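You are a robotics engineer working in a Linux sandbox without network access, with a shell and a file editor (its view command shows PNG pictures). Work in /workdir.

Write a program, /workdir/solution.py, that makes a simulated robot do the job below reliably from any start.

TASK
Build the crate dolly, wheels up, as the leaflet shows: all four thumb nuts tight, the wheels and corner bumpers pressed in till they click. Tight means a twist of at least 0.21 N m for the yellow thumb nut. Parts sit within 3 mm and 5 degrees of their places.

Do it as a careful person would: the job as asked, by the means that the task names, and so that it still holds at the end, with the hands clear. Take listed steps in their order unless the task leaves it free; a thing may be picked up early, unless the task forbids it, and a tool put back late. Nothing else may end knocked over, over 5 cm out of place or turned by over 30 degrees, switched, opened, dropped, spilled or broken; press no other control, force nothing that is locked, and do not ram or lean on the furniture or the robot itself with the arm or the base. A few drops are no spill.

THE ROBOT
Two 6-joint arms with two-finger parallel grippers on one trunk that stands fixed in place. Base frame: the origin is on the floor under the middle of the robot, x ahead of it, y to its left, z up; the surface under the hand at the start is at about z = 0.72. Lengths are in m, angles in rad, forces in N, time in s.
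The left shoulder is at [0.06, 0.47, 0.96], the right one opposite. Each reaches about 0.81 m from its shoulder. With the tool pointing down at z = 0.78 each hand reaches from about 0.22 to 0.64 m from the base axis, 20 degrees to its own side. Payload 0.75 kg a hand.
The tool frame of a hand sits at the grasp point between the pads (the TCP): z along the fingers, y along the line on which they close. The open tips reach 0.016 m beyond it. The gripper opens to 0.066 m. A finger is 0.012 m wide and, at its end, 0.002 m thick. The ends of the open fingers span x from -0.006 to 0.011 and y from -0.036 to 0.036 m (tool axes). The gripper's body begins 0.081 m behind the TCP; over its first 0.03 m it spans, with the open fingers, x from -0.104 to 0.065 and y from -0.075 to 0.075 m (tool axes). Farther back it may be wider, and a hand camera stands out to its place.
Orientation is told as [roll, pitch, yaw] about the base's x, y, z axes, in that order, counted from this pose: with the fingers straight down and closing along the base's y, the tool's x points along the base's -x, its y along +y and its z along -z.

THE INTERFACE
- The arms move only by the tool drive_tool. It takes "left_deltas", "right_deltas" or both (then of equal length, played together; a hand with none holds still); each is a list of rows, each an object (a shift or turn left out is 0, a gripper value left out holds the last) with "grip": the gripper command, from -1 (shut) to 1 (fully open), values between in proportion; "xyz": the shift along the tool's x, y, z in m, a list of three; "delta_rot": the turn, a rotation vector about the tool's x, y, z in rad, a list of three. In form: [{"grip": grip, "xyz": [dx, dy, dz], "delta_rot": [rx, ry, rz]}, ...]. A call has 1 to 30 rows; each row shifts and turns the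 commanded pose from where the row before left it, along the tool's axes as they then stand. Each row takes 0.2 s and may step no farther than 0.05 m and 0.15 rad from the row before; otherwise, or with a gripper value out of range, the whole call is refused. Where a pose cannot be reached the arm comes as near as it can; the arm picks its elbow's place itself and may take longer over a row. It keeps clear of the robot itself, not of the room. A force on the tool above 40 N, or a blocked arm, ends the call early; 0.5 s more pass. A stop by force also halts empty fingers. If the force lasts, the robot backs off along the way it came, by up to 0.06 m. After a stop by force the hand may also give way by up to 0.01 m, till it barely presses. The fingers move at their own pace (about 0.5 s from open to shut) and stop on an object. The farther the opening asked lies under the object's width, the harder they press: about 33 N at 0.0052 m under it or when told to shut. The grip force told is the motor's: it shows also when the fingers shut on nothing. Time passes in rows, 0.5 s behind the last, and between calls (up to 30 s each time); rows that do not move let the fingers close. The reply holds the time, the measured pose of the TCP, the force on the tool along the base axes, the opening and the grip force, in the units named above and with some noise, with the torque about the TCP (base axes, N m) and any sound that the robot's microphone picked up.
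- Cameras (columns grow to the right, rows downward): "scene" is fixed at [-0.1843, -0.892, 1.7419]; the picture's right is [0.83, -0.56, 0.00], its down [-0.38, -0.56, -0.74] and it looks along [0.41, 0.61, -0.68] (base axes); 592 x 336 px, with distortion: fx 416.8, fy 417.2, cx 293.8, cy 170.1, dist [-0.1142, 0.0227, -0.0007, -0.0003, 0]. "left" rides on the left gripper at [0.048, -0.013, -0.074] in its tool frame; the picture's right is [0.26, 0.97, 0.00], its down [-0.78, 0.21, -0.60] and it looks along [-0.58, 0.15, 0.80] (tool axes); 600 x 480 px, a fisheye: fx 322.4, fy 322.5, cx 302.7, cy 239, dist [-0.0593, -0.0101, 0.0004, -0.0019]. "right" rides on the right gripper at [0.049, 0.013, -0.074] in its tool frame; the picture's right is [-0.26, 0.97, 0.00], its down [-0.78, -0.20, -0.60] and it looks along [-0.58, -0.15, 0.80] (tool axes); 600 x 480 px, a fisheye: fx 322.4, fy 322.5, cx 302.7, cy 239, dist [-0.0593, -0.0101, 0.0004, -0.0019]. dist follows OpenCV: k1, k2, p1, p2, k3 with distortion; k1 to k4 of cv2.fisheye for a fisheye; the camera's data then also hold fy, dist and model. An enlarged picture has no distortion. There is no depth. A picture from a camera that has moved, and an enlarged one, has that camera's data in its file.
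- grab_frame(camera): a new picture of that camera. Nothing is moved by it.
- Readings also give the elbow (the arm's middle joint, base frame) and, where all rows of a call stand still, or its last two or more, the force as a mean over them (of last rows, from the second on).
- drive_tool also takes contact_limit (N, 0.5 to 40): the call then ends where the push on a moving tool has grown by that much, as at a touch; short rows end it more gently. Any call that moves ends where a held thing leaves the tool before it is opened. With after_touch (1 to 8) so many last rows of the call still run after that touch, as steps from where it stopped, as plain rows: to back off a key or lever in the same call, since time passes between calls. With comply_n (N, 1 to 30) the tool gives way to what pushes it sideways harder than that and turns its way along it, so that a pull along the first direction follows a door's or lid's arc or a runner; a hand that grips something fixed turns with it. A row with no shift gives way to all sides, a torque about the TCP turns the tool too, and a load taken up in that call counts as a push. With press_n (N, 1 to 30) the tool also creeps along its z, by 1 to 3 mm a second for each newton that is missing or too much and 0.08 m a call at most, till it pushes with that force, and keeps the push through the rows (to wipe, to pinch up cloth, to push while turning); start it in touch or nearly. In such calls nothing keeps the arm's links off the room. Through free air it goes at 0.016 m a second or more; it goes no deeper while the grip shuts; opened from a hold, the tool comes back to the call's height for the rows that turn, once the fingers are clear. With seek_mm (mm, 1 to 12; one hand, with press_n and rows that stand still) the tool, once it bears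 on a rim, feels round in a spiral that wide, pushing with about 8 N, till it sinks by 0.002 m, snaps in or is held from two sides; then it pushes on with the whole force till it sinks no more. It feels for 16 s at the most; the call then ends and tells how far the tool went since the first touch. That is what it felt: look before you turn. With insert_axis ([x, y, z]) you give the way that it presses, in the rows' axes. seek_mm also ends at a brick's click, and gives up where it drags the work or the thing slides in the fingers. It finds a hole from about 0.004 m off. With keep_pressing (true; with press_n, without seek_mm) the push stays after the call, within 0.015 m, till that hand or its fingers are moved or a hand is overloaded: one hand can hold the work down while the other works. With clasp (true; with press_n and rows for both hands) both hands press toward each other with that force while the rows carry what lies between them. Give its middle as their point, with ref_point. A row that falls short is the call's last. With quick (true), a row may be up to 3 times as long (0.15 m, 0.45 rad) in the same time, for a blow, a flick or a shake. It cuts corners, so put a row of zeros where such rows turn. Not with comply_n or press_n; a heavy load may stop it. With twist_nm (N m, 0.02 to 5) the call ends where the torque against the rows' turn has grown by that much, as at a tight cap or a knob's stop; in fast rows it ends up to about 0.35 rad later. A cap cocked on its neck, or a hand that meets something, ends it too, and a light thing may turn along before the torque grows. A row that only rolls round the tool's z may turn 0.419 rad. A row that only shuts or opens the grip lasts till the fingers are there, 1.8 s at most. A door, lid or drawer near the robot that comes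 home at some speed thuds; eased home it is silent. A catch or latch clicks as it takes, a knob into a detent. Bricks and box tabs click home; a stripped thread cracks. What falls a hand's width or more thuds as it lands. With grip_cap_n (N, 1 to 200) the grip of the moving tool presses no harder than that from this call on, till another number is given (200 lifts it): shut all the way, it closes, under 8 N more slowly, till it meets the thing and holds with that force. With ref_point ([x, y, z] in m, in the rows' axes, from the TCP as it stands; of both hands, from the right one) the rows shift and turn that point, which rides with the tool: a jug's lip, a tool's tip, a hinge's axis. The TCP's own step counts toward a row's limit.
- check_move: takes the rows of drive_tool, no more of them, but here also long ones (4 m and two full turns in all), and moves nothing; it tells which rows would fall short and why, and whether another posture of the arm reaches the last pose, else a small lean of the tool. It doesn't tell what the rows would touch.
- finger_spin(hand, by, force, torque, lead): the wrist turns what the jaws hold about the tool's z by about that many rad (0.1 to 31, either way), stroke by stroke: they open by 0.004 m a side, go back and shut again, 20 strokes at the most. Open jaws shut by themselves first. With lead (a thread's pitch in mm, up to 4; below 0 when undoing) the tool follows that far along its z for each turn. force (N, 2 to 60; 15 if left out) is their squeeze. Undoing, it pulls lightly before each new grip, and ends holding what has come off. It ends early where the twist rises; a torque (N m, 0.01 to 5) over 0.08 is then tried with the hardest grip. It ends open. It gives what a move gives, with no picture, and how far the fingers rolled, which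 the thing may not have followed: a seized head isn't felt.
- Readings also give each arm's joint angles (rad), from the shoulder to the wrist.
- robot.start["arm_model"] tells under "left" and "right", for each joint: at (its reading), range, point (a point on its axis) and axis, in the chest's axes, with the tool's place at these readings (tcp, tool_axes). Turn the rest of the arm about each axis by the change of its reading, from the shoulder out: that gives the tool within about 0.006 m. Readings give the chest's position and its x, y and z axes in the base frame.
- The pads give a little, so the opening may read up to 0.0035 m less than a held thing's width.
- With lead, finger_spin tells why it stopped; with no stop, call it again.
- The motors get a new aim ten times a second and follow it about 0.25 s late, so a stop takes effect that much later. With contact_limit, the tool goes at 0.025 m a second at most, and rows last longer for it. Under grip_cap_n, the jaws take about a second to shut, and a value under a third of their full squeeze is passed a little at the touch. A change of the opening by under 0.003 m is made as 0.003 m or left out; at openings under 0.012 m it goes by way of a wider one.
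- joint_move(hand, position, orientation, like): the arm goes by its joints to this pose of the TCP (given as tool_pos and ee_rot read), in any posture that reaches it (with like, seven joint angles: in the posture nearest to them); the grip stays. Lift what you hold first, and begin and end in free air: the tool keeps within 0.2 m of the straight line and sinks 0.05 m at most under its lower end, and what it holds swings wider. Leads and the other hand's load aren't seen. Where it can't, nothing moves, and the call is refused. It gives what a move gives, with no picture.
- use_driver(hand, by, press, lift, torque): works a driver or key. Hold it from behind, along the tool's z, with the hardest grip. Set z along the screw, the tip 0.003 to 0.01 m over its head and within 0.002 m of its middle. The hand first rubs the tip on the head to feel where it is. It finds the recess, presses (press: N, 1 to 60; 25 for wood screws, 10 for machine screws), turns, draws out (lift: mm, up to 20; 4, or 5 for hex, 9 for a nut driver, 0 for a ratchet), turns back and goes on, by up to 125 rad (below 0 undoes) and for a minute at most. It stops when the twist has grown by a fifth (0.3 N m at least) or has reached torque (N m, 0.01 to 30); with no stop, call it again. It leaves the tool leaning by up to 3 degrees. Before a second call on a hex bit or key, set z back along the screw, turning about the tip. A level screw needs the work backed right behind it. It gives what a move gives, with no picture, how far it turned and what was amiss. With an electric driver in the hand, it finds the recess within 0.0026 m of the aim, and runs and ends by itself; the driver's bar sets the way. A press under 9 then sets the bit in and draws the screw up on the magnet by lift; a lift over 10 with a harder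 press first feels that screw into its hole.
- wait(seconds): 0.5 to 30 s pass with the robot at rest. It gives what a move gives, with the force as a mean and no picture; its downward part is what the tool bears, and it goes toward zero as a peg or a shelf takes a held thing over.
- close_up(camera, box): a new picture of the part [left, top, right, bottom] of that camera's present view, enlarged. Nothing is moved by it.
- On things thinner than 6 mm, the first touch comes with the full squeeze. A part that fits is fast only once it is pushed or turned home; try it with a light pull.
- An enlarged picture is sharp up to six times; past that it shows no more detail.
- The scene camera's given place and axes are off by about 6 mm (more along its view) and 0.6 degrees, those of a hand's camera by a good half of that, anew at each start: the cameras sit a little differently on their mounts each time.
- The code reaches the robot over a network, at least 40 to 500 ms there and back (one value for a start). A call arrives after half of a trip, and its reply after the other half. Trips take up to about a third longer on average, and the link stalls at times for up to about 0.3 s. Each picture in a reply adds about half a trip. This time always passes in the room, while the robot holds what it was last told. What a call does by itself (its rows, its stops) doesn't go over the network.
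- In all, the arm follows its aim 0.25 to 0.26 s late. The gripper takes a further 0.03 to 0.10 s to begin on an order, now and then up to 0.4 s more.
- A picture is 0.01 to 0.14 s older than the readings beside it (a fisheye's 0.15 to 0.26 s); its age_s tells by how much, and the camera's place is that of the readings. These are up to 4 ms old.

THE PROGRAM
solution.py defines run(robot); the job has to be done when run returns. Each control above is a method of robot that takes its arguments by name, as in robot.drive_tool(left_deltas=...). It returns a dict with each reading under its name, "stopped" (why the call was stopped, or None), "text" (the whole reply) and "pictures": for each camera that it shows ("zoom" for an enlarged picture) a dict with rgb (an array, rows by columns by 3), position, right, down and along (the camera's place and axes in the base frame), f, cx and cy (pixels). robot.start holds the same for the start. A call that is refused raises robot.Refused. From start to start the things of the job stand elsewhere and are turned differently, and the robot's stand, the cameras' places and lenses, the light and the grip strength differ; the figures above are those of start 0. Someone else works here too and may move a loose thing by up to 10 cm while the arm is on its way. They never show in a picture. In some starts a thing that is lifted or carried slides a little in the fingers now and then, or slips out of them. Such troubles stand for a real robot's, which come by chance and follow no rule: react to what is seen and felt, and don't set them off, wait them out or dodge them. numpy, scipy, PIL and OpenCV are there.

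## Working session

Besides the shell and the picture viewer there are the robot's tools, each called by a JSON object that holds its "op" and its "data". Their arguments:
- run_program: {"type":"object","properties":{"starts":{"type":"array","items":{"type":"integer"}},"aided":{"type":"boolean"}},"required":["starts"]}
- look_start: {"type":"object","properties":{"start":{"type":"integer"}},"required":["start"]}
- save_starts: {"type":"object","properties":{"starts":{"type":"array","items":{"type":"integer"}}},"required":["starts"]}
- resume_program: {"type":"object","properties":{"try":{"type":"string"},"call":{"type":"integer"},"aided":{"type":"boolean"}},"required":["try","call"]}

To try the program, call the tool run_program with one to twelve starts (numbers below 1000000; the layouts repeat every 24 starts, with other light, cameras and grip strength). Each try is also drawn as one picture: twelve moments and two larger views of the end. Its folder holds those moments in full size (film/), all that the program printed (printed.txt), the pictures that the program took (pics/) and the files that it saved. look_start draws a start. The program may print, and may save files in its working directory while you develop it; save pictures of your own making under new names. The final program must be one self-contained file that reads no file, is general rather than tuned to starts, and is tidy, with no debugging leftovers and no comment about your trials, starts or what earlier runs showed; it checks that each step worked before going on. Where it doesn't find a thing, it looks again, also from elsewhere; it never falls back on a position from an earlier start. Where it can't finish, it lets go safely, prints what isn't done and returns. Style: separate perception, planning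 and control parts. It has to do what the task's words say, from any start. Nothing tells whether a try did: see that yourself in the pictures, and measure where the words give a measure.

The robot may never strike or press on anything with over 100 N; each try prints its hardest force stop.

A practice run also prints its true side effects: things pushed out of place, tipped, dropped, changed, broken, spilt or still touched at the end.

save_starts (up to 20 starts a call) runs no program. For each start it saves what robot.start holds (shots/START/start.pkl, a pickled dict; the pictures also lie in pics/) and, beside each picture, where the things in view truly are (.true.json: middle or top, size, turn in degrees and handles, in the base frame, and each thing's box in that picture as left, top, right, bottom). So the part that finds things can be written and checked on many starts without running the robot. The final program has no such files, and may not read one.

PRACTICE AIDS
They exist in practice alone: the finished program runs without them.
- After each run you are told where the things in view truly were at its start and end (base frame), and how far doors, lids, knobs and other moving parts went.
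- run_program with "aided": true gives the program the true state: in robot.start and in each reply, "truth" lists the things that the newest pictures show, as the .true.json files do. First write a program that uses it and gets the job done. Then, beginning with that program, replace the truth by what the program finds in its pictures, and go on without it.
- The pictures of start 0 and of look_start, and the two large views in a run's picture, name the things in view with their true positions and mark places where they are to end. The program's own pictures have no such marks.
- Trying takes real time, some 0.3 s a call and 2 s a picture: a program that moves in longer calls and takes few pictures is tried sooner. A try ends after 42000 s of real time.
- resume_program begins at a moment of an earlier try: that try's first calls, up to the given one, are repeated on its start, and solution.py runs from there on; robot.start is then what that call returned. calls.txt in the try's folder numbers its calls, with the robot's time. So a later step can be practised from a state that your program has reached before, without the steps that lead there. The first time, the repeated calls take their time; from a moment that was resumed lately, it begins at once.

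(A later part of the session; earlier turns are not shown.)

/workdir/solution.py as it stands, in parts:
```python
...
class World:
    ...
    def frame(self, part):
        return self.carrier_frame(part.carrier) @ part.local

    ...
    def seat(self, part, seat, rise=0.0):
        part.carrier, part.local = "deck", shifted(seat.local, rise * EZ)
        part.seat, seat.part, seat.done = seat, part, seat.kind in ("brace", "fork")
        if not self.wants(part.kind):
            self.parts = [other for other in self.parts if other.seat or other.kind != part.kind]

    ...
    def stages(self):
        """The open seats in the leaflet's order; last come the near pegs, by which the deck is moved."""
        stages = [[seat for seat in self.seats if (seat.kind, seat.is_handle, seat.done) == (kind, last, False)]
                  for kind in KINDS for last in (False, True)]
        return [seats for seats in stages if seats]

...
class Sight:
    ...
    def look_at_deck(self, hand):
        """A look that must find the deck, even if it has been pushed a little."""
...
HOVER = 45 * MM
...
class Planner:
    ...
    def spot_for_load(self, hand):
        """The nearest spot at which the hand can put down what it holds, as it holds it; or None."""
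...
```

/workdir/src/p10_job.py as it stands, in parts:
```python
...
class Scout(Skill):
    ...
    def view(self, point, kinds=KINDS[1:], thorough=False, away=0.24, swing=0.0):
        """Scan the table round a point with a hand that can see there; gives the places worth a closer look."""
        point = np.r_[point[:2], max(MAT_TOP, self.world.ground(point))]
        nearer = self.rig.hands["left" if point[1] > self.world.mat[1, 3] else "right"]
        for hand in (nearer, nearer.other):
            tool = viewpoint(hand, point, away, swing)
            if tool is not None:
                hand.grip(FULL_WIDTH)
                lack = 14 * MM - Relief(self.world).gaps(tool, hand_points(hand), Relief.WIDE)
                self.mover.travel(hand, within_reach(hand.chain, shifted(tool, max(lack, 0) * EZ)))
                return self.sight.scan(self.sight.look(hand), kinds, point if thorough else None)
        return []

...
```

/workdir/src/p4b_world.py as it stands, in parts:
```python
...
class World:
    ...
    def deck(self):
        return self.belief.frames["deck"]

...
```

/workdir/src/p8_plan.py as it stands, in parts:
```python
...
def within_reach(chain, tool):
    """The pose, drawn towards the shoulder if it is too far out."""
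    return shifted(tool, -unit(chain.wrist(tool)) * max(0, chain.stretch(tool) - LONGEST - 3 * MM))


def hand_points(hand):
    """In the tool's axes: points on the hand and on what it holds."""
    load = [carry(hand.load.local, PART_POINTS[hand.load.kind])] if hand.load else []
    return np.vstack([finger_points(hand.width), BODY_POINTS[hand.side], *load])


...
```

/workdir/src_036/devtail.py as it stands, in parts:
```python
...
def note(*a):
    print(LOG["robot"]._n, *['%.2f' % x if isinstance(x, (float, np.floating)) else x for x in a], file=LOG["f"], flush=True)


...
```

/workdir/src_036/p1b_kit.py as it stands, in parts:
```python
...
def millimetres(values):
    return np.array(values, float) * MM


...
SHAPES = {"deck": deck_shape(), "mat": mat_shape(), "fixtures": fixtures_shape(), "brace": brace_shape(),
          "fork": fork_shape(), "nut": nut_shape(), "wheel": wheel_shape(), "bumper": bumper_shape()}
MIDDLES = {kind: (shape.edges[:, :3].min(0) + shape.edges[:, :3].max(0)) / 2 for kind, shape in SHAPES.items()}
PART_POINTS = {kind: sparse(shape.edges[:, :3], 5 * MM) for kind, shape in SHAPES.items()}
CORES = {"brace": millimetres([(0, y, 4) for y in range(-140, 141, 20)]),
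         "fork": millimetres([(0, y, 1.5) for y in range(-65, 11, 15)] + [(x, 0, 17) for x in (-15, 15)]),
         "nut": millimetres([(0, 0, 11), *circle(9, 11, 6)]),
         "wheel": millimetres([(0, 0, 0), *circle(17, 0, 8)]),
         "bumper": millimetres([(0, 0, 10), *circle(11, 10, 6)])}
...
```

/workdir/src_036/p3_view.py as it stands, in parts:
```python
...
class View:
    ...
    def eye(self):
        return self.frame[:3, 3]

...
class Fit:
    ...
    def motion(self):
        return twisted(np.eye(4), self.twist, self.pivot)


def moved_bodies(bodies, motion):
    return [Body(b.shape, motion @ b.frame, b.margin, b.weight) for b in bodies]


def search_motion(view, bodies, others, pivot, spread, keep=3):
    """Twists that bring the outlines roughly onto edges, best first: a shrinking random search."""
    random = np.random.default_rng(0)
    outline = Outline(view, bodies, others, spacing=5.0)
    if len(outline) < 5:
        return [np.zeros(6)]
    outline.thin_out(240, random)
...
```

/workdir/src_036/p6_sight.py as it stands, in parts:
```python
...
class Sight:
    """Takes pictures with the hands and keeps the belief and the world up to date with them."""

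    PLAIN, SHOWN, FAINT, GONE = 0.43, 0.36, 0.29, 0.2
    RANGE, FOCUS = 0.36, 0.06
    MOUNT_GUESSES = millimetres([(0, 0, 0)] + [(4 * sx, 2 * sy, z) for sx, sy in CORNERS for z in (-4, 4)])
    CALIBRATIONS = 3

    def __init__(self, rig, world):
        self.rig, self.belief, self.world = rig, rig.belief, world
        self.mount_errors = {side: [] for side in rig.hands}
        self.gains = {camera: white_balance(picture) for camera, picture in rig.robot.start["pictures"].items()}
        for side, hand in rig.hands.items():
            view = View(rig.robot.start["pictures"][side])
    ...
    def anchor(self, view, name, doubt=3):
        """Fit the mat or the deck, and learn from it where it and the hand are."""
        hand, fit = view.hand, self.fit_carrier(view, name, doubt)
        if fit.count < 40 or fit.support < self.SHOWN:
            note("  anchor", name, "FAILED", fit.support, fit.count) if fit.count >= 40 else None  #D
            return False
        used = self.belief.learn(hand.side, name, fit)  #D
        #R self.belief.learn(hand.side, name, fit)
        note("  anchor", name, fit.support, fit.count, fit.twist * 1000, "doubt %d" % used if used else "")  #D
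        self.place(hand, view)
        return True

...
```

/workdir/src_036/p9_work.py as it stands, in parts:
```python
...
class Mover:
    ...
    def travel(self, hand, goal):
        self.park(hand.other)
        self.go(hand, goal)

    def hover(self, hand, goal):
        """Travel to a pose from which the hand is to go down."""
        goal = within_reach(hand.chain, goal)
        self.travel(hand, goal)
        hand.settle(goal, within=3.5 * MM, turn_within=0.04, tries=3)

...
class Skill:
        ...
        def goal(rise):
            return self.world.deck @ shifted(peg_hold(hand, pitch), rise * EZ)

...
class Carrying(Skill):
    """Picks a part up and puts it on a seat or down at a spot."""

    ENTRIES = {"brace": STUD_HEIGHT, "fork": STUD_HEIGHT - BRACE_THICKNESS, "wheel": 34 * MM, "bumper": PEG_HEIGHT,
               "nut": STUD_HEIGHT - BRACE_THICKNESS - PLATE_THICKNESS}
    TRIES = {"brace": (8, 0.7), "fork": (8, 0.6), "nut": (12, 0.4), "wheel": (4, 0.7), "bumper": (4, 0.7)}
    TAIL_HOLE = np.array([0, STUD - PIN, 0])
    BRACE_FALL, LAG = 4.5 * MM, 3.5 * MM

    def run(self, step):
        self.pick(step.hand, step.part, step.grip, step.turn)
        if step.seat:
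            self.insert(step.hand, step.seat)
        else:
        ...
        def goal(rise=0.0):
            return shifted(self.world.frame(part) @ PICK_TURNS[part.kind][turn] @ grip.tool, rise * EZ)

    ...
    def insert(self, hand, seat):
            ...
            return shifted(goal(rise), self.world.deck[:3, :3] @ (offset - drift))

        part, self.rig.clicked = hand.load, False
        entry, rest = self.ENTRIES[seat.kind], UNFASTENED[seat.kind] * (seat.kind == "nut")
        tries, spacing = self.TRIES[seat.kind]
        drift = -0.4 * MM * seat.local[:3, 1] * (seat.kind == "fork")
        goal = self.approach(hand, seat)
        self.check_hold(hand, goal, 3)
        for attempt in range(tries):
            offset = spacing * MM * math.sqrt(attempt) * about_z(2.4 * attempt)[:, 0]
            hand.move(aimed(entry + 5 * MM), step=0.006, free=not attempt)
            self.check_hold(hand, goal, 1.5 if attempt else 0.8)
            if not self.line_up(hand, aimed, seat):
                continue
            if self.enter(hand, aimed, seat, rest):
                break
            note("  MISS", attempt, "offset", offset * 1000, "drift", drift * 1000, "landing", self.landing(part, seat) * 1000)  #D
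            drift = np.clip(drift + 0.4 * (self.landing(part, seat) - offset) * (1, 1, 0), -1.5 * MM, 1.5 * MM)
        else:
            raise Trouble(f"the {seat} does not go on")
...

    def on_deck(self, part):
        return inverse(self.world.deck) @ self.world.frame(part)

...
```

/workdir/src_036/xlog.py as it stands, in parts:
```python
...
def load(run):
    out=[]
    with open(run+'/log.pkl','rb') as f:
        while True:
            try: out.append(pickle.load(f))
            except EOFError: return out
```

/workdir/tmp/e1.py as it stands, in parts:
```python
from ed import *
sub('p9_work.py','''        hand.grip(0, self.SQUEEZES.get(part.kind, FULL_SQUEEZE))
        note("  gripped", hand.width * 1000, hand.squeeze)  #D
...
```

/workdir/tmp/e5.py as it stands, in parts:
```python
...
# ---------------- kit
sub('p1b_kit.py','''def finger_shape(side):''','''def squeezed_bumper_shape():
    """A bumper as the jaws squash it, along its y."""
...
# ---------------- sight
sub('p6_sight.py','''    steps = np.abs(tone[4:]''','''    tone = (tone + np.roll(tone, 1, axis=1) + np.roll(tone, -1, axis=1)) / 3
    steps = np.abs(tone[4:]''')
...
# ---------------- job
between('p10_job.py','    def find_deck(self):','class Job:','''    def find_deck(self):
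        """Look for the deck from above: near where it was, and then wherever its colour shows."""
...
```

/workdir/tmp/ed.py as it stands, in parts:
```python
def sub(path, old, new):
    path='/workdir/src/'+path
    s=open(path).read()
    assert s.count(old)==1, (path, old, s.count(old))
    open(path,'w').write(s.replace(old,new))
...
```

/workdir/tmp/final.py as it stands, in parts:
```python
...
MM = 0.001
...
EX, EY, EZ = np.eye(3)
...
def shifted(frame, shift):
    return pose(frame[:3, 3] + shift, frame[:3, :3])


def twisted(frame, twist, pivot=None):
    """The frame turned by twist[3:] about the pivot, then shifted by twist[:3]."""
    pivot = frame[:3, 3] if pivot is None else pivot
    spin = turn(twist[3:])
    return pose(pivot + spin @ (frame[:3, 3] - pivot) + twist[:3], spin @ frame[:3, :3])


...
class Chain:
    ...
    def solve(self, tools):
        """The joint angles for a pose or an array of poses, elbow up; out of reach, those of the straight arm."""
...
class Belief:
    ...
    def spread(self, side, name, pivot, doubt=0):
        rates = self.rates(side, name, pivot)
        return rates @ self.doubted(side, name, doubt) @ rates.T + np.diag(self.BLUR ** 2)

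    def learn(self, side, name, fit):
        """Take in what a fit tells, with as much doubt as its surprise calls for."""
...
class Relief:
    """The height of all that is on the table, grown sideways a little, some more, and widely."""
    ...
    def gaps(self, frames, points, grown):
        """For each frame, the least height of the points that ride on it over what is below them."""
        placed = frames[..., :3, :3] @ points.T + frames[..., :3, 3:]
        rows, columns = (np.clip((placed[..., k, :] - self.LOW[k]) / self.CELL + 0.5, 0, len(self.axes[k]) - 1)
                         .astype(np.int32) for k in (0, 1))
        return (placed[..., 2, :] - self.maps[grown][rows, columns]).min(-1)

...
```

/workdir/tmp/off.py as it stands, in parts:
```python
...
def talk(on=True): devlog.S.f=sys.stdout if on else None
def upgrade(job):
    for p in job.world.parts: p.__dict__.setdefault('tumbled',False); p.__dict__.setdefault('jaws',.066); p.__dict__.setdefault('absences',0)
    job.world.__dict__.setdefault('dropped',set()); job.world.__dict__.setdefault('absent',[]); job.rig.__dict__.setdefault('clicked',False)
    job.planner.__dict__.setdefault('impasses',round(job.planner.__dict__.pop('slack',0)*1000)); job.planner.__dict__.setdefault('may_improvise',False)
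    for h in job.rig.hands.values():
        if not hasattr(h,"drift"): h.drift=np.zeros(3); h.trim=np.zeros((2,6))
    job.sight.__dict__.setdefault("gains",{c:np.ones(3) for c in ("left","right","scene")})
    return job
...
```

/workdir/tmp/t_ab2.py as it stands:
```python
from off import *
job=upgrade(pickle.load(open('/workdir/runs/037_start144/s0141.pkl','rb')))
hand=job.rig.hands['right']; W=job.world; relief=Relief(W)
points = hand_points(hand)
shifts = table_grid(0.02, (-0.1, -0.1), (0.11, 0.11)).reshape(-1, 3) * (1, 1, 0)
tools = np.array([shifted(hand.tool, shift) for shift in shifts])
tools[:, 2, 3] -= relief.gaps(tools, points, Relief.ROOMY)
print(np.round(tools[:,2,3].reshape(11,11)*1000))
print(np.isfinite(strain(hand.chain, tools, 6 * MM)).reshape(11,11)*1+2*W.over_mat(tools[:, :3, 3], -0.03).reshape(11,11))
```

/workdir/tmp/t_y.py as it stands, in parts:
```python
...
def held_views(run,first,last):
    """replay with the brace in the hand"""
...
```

```bash
cd /workdir/tmp; sed -n 170,199p ../src/p1b_kit.py; python3 - <<'E'
from ed import *
sub('p1b_kit.py','''for kind, shape in SHAPES.items()}
CORES''','''for kind, shape in SHAPES.items()}
PART_POINTS["brace"] = np.vstack([PART_POINTS["brace"],
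                                  millimetres([(x, y, 0) for x in (-7, 7) for y in range(-150, 151, 10)])])
CORES''')
sub('p3_view.py','''        return twisted(np.eye(4), self.twist, self.pivot)
''','''        return twisted(np.eye(4), self.twist, self.pivot)

    def vagueness(self, way):
        """The spread of a shift along this way, by the edges alone."""
        return math.sqrt(way @ np.linalg.inv(self.information + np.eye(6))[:3, :3] @ way)

    def disregard(self, way):
        """Drop what the edges tell about a shift along this way."""
        column = self.information[:, :3] @ way
        share = column / (column[:3] @ way + 1)
        self.evidence = self.evidence - share * (self.evidence[:3] @ way)
        self.information = self.information - np.outer(share, column)
''')
sub('p6_sight.py','''        """Fit the mat or the deck, and learn from it where it and the hand are."""
''','''        """Fit the mat or the deck, and learn from it where it and the hand are.

        If a held brace hides all but far edges across the rows, these would mislead.
        """
''')
sub('p6_sight.py','''        used = self.belief.learn(hand.side, name, fit)  #D
''','''        along = self.world.deck[:3, 1]
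        if hand.load and hand.load.kind == "brace":  #D
            note("  along", name, "%.2f sd %.2f prior %.2f" % (np.linalg.solve(fit.information + np.eye(6), fit.evidence)[:3] @ along * 1000, fit.vagueness(along) * 1000, math.sqrt(self.belief.spread(hand.side, name, fit.pivot)[1, 1]) * 1000))  #D
        if hand.load and hand.load.kind == "brace" and fit.vagueness(along) > self.VAGUE:
            fit.disregard(along)
        used = self.belief.learn(hand.side, name, fit)  #D
''')
sub('p6_sight.py','''    RANGE, FOCUS = 0.36, 0.06
''','''    RANGE, FOCUS, VAGUE = 0.36, 0.06, 0.5 * MM
''')
sub('p9_work.py','''    def hover(self, hand, goal):
''','''    def overlook(self, hand, goal):
        """Travel to a pose to look from, or to one over it if there is no room."""
        lack = 14 * MM - Relief(self.world).gaps(goal, hand_points(hand), Relief.WIDE)
        self.travel(hand, within_reach(hand.chain, shifted(goal, max(lack, 0) * EZ)))

    def hover(self, hand, goal):
''')
sub('p10_job.py','''                lack = 14 * MM - Relief(self.world).gaps(tool, hand_points(hand), Relief.WIDE)
                self.mover.travel(hand, within_reach(hand.chain, shifted(tool, max(lack, 0) * EZ)))
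''','''                self.mover.overlook(hand, tool)
''')
E
cat ../src/devtail.py; cat ../build.py
```

```text
def sparse(points, spacing):
    return points[np.unique(np.round(points / spacing), axis=0, return_index=True)[1]]


BUMPER_PROFILE = millimetres([(15, 0), (18, 3), (18, 18), (15, 21)])
MAT_HALF = np.array([172, 420]) * MM
DECK_HOME = pose((40 * MM, 0, DECK_THICKNESS))
BLOCK_X, BLOCK_HALF, BLOCK_HEIGHT = -135 * MM, millimetres((23, 4.8)), 10 * MM
BLOCK_YS, BRACE_HOME = millimetres((-270, -70, 70, 270)), 172 * MM
CHOCKS = millimetres([(x, y) for x in (15, 105) for y in (-328, 328)])
FIXTURES = ([(np.array([BLOCK_X, y]), BLOCK_HALF, BLOCK_HEIGHT) for y in BLOCK_YS]
            + [(middle + (x, 0), millimetres((2.9, 11.8)), 4 * MM)
               for middle in CHOCKS for x in millimetres((-16.5, 16.5))])
SHAPES = {"deck": deck_shape(), "mat": mat_shape(), "fixtures": fixtures_shape(), "brace": brace_shape(),
          "fork": fork_shape(), "nut": nut_shape(), "wheel": wheel_shape(), "bumper": bumper_shape()}
MIDDLES = {kind: (shape.edges[:, :3].min(0) + shape.edges[:, :3].max(0)) / 2 for kind, shape in SHAPES.items()}
PART_POINTS = {kind: sparse(shape.edges[:, :3], 5 * MM) for kind, shape in SHAPES.items()}
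CORES = {"brace": millimetres([(0, y, 4) for y in range(-140, 141, 20)]),
         "fork": millimetres([(0, y, 1.5) for y in range(-65, 11, 15)] + [(x, 0, 17) for x in (-15, 15)]),
         "nut": millimetres([(0, 0, 11), *circle(9, 11, 6)]),
         "wheel": millimetres([(0, 0, 0), *circle(17, 0, 8)]),
         "bumper": millimetres([(0, 0, 10), *circle(11, 10, 6)])}
TRUNK = Body(trunk_shape(), np.eye(4), 9 * MM)
FINGERS = {side: finger_shape(side) for side in (1, -1)}


def finger_bodies(tool, width, margin):
    return [Body(FINGERS[side], tool @ pose((0, side * width / 2, 0)), margin) for side in (1, -1)]


# development logging
import pickle, sys, time, types
np.set_printoptions(precision=1, suppress=True, linewidth=220)
LOG = {}


def note(*a):
    print(LOG["robot"]._n, *['%.2f' % x if isinstance(x, (float, np.floating)) else x for x in a], file=LOG["f"], flush=True)


def show(view, tag, bodies, others=()):
    LOG["k"] = LOG.get("k", 0) + 1
    image = cv2.resize(view.rgb[:, :, ::-1], None, fx=2, fy=2)
    for x, y in Outline(view, bodies, others).pixels:
        cv2.circle(image, (int(2 * x + 1), int(2 * y + 1)), 1, (0, 255, 0), -1)
    cv2.imwrite('o%04d_%s%d.jpg' % (LOG["robot"]._n, tag, LOG["k"] % 10), image, [cv2.IMWRITE_JPEG_QUALITY, 70])


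def checkpoint(job):
    robot, job.rig.robot = job.rig.robot, None
    with open('s%04d.pkl' % robot._n, 'wb') as f:
        pickle.dump(job, f)
    job.rig.robot = robot
    note('CHECKPOINT t=%.0f cpu=%.0f' % (robot._time, time.process_time()))
    if len(job.troubles) >= 12 or time.time() - robot._t > 6800:
        raise SystemExit


class Logged:
    def __init__(s, robot):
        s._r, s.start, s.Refused, s._f = robot, robot.start, robot.Refused, open('log.pkl', 'wb')
        s._n, s._time, s._t = 0, 0, time.time()
        s._dump('start', {}, robot.start)

    def _dump(s, name, kw, r):
        r = dict(r)
        r['pictures'] = {c: {a: b for a, b in p.items() if a != 'rgb'} for c, p in r.get('pictures', {}).items()}
        pickle.dump((s._n, name, kw, r, time.time() - s._t), s._f)
        s._f.flush()

    def __getattr__(s, name):
        def call(**kw):
            if time.time() - s._t > 7500:
                raise SystemExit('wall time')
            r = getattr(s._r, name)(**kw)
            s._n, s._time = s._n + 1, r.get('time', s._time)
            s._dump(name, kw, r)
            return r
        return call


def run(robot):
    module = sys.modules['p10_job'] = types.ModuleType('p10_job')
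    for name, thing in list(globals().items()):
        if isinstance(thing, type) and thing.__module__ == Job.__module__ and thing is not Job:
            thing.__module__ = 'p10_job'
            setattr(module, name, thing)
    Job.__module__, module.Job = 'p10_job', Job
    LOG.update(f=open('x.txt', 'w'), robot=Logged(robot))
    try:
        run_job(LOG["robot"])
    except SystemExit:
        print('stopped early')
"""build.py dev|final : put src/p*.py together into solution.py"""
import re,sys
ORDER='p0_base p1_shape p2_kin p1b_kit p3_view p4_belief p4b_world p6_sight p7_room p8_plan p5_hand p9_work p10_job'.split()
dev=sys.argv[1]=='dev'
out=[]
for name in ORDER:
    lines=[]
    for line in open('/workdir/src/%s.py'%name).read().split('\n'):
        if re.match(r'from (p\d\w*|devlog|collections|contextlib|functools) import',line): continue
        if line.endswith('#D') and not dev: continue
        if line.lstrip().startswith('#R '):
            if dev: continue
            line=line.replace('#R ','')
        lines.append(line)
    out.append('\n'.join(lines).strip('\n'))
text='\n\n\n'.join(out)+'\n'
text=text.replace('import math\n','import math\nfrom collections import Counter, namedtuple\nfrom contextlib import contextmanager, suppress\nfrom functools import cache\n',1)
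text=re.sub(r'\n{4,}','\n\n\n',text)
if dev:
    text=text.replace('\ndef run(robot):','\ndef run_job(robot):')+open('/workdir/src/devtail.py').read()
open(sys.argv[2] if len(sys.argv)>2 else '/workdir/solution.py','w').write(text)
print(len(text.split('\n')),'lines')
```

```bash
cd /workdir/tmp; python3 - <<'E'
from ed import *
sub('p9_work.py','''        for attempt in range(tries):
            offset =''','''        for attempt in range(tries):
            if seat.kind == "brace" and attempt % 4 == 0:
                self.look_past_brace(hand, goal, seat)
            offset =''')
sub('p9_work.py','''    def on_deck(self, part):
''','''    def look_past_brace(self, hand, goal, seat):
        """A brace hides the studs that it is over, so these are looked at from the middle of the deck."""
        aside = 20 * MM * self.world.frame(hand.load)[:3, 1] - seat.local[0, 3] * self.world.deck[:3, 0]
        self.mover.overlook(hand, shifted(goal(HOVER), aside))
        self.sight.look_at_deck(hand)
        self.mover.hover(hand, goal(HOVER))

    def on_deck(self, part):
''')
sub('p9_work.py','TRIES = {"brace": (8, 0.7),','TRIES = {"brace": (12, 0.7),')
sub('devtail.py','''    if len(job.troubles) >= 12 or''','''    if job.world.stages()[0][0].kind != "brace":  # BRACES ONLY
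        raise SystemExit  # BRACES ONLY
    if len(job.troubles) >= 12 or''')
E
python3 t_ab2.py | head -11; cat > t_ab3.py <<'E'
from t_y import *
job=upgrade(pickle.load(open('/workdir/runs/037_start144/s0141.pkl','rb')))
print(job.planner.spot_for_load(job.rig.hands['right']).spot)
talk()
for n,job,v in held_views('037_start144',64,104): print(n,job.world.deck[:3,3]*1000)
E
python3 t_ab3.py | grep -v refit | tail -42; cd ..; python3 build.py dev; python3 tmp/lint.py solution.py; cd tmp; timeout 500 python3 t_fake.py 0 | tail -5
```

```text
[[ 771.  771.  771.  784.  773.  770.  770.  770.  770.  770.  784.]
 [ 767.  767.  766.  766.  766.  766.  766.  766.  766.  766.  766.]
 [ 786.  766.  766.  766.  766.  766.  766.  766.  766.  788.  788.]
 [ 786.  766.  766.  766.  766.  766.  766.  766.  766.  788.  788.]
 [ 788.  788.  788.  788.  788.  788.  788.  787.  787.  788.  788.]
 [ 788.  788.  788.  788.  788.  788.  788.  787.  787.  788.  788.]
 [ 788.  788.  788.  788.  788.  788.  788.  787.  787.  787.  787.]
 [ 775.  775.  775.  775.  774.  762.  762.  774.  773.  773.  773.]
 [ 775.  775.  775.  775.  774.  762.  761.  774.  773.  849.  860.]
 [ 770.  771.  771.  772.  772.  773.  773.  774.  819.  949.  960.]
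 [ 870.  871.  871.  872.  872.  873.  873.  874.  919. 1049. 1060.]]
Spot(carrier='deck', local=array([[ 1.,  0.,  0., -0.],
       [ 0.,  1.,  0.,  0.],
       [ 0.,  0.,  1.,  0.],
       [ 0.,  0.,  0.,  1.]]), plain=False)
   anchor deck 0.63 395 [-1.6  3.   0.3 -1.1 -2.7 -2.5] 
   anchor mat 0.76 112 [-0.4  0.3  0.   0.6  1.7  1. ] 
   anchor deck 0.61 292 [ 0.3  1.9  0.8  1.7 -2.1 -5.2] 
   anchor mat 0.77 91 [-0.3 -0.1 -0.1 -0.2  2.5 -1.9] 
80 [477.4 -26.5 742.1]
   along deck 3.82 sd 0.75 prior 1.18
   anchor deck 0.65 452 [-0.5  3.3 -3.1 -5.9  1.8 -3.4] 
82 [477.4 -26.6 742.1]
   along deck 0.13 sd 0.81 prior 0.89
   anchor deck 0.73 489 [-0.2  0.2  0.5  1.5 -4.4  3.8] 
85 [477.3 -26.6 742. ]
   along deck 2.73 sd 2.54 prior 0.82
   anchor deck 0.75 486 [-0.3  1.4 -0.2  0.6 -0.7  0.7] 
87 [477.3 -26.6 742. ]
   along deck 1.99 sd 2.06 prior 0.83
   anchor deck 0.71 515 [-0.2  1.2 -0.1  0.1 -0.6  2. ] 
95 [477.3 -26.6 742. ]
   along deck 1.76 sd 2.26 prior 0.88
   anchor deck 0.76 476 [-0.3  1.1 -0.2  0.7 -0.   1.4] 
97 [477.3 -26.7 742. ]
   along deck 2.75 sd 3.05 prior 0.83
   anchor deck 0.76 496 [ 0.   0.9  0.  -0.1 -0.5  0.8] 
102 [477.3 -26.7 742. ]
   along deck 0.68 sd 2.31 prior 0.87
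   anchor deck 0.76 478 [-0.3  0.4 -0.2 -0.2 -0.4  1.2] 
104 [477.3 -26.7 742. ]
   along deck 1.18 sd 1.94 prior 0.81
   anchor deck 0.74 492 [-0.3  0.5 -0.1 -1.   0.9  0.4] 
3457 lines
once: ['__getattr__', '__len__', '__str__']
undefined: ['refusal']
attr never read: ['Job']
twice: ['PART_POINTS']
1306             note("  along", name, "%.2f sd %.2f prior %.2f" % (np.linalg.solve(fit.information + np.eye(6), fit.evidence)[:3] @ along * 1000, fit.vagueness(along) * 1000, math.sqrt(self.belief.spread(hand.side, name, fit.pivot)[1, 1]) * 1000))  #D
1557         note("ADMIT", kind, score, frame[:3, 3] * 1000, "tilt %.0f" % (angle_between(frame[:3, 2], EZ) / DEG), [seat.name for seat in seats])  #D
2545             note("STOP", [line for line in reply["text"].split("\n") if "out of reach" in line or line.startswith("stopped")])  #D
2603         note("go", hand.side, len(tools), goal[:3, 3] * 1000, "lean %.0f" % (angle_between(goal[:3, 2], -EZ) / DEG), "q", hand.q * 10, "miss", hand.miss(goal) * 1000)  #D
2789             note("  MISS", attempt, "offset", offset * 1000, "drift", drift * 1000, "landing", self.landing(part, seat) * 1000)  #D
2978                 note("  helper", helper.width * 1000, helper.force, helper.miss(self.world.deck @ peg_hold(helper, pitch)) * 1000)  #D
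3036                 note("  free", free, hand.miss(self.tool(hand, seat, free)) * 1000, hand.force, -hand.torque[2] * -1)  #D
3055             note("  turn %.2f lag %.0f twist %.2f" % (self.roll, (hand.goal - hand.q)[5] * 1000, twists[-1]), hand.force, hand.width * 1000, hand.miss(self.tool(hand, seat, self.roll))[:3] * 1000)  #D
3096             note("  press", force, hand.force, hand.torque, "miss", hand.miss(goal(0), (TIP_MIDDLE, 0, TIP)) * 1000, int(self.rig.clicked))  #D
3153         note("  lead", self.station(holds) * 1000, [(hand.miss(frames[-1] @ hold) * 1000, hand.force) for hand, hold in holds.items()])  #D
3167         note("  deck at", twist_between(resting, inverse(self.world.mat) @ self.world.deck) * 1000, "from", station * 1000)  #D
3283                 note("TROUBLE", trouble, "" if isinstance(trouble, Trouble) else __import__("traceback").format_exc())  #D
3377         return "carry %s %s %s grip %d cost %.1f to %s" % (step.hand.side, step.part.kind, step.part.local[:3, 3] * 1000, GRIPS[step.part.kind].index(step.grip), step.cost, step.seat.name if step.seat else (step.spot.carrier, step.spot.local[:3, 3] * 1000))  #D
3378     return "fasten %s %s %s cost %.1f" % (step.hand.side, step.seat.kind, step.seat.name, step.cost) if isinstance(step, Fasten) else str(step)  #D
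3399     print(LOG["robot"]._n, *['%.2f' % x if isinstance(x, (float, np.floating)) else x for x in a], file=LOG["f"], flush=True)
The far left nut was tightened with 0.49 N m.
The far right nut was tightened with 0.49 N m.
The near left nut was tightened with 0.49 N m.
The near right nut was tightened with 0.49 N m.
0 calls 987 time 1639 troubles []
```

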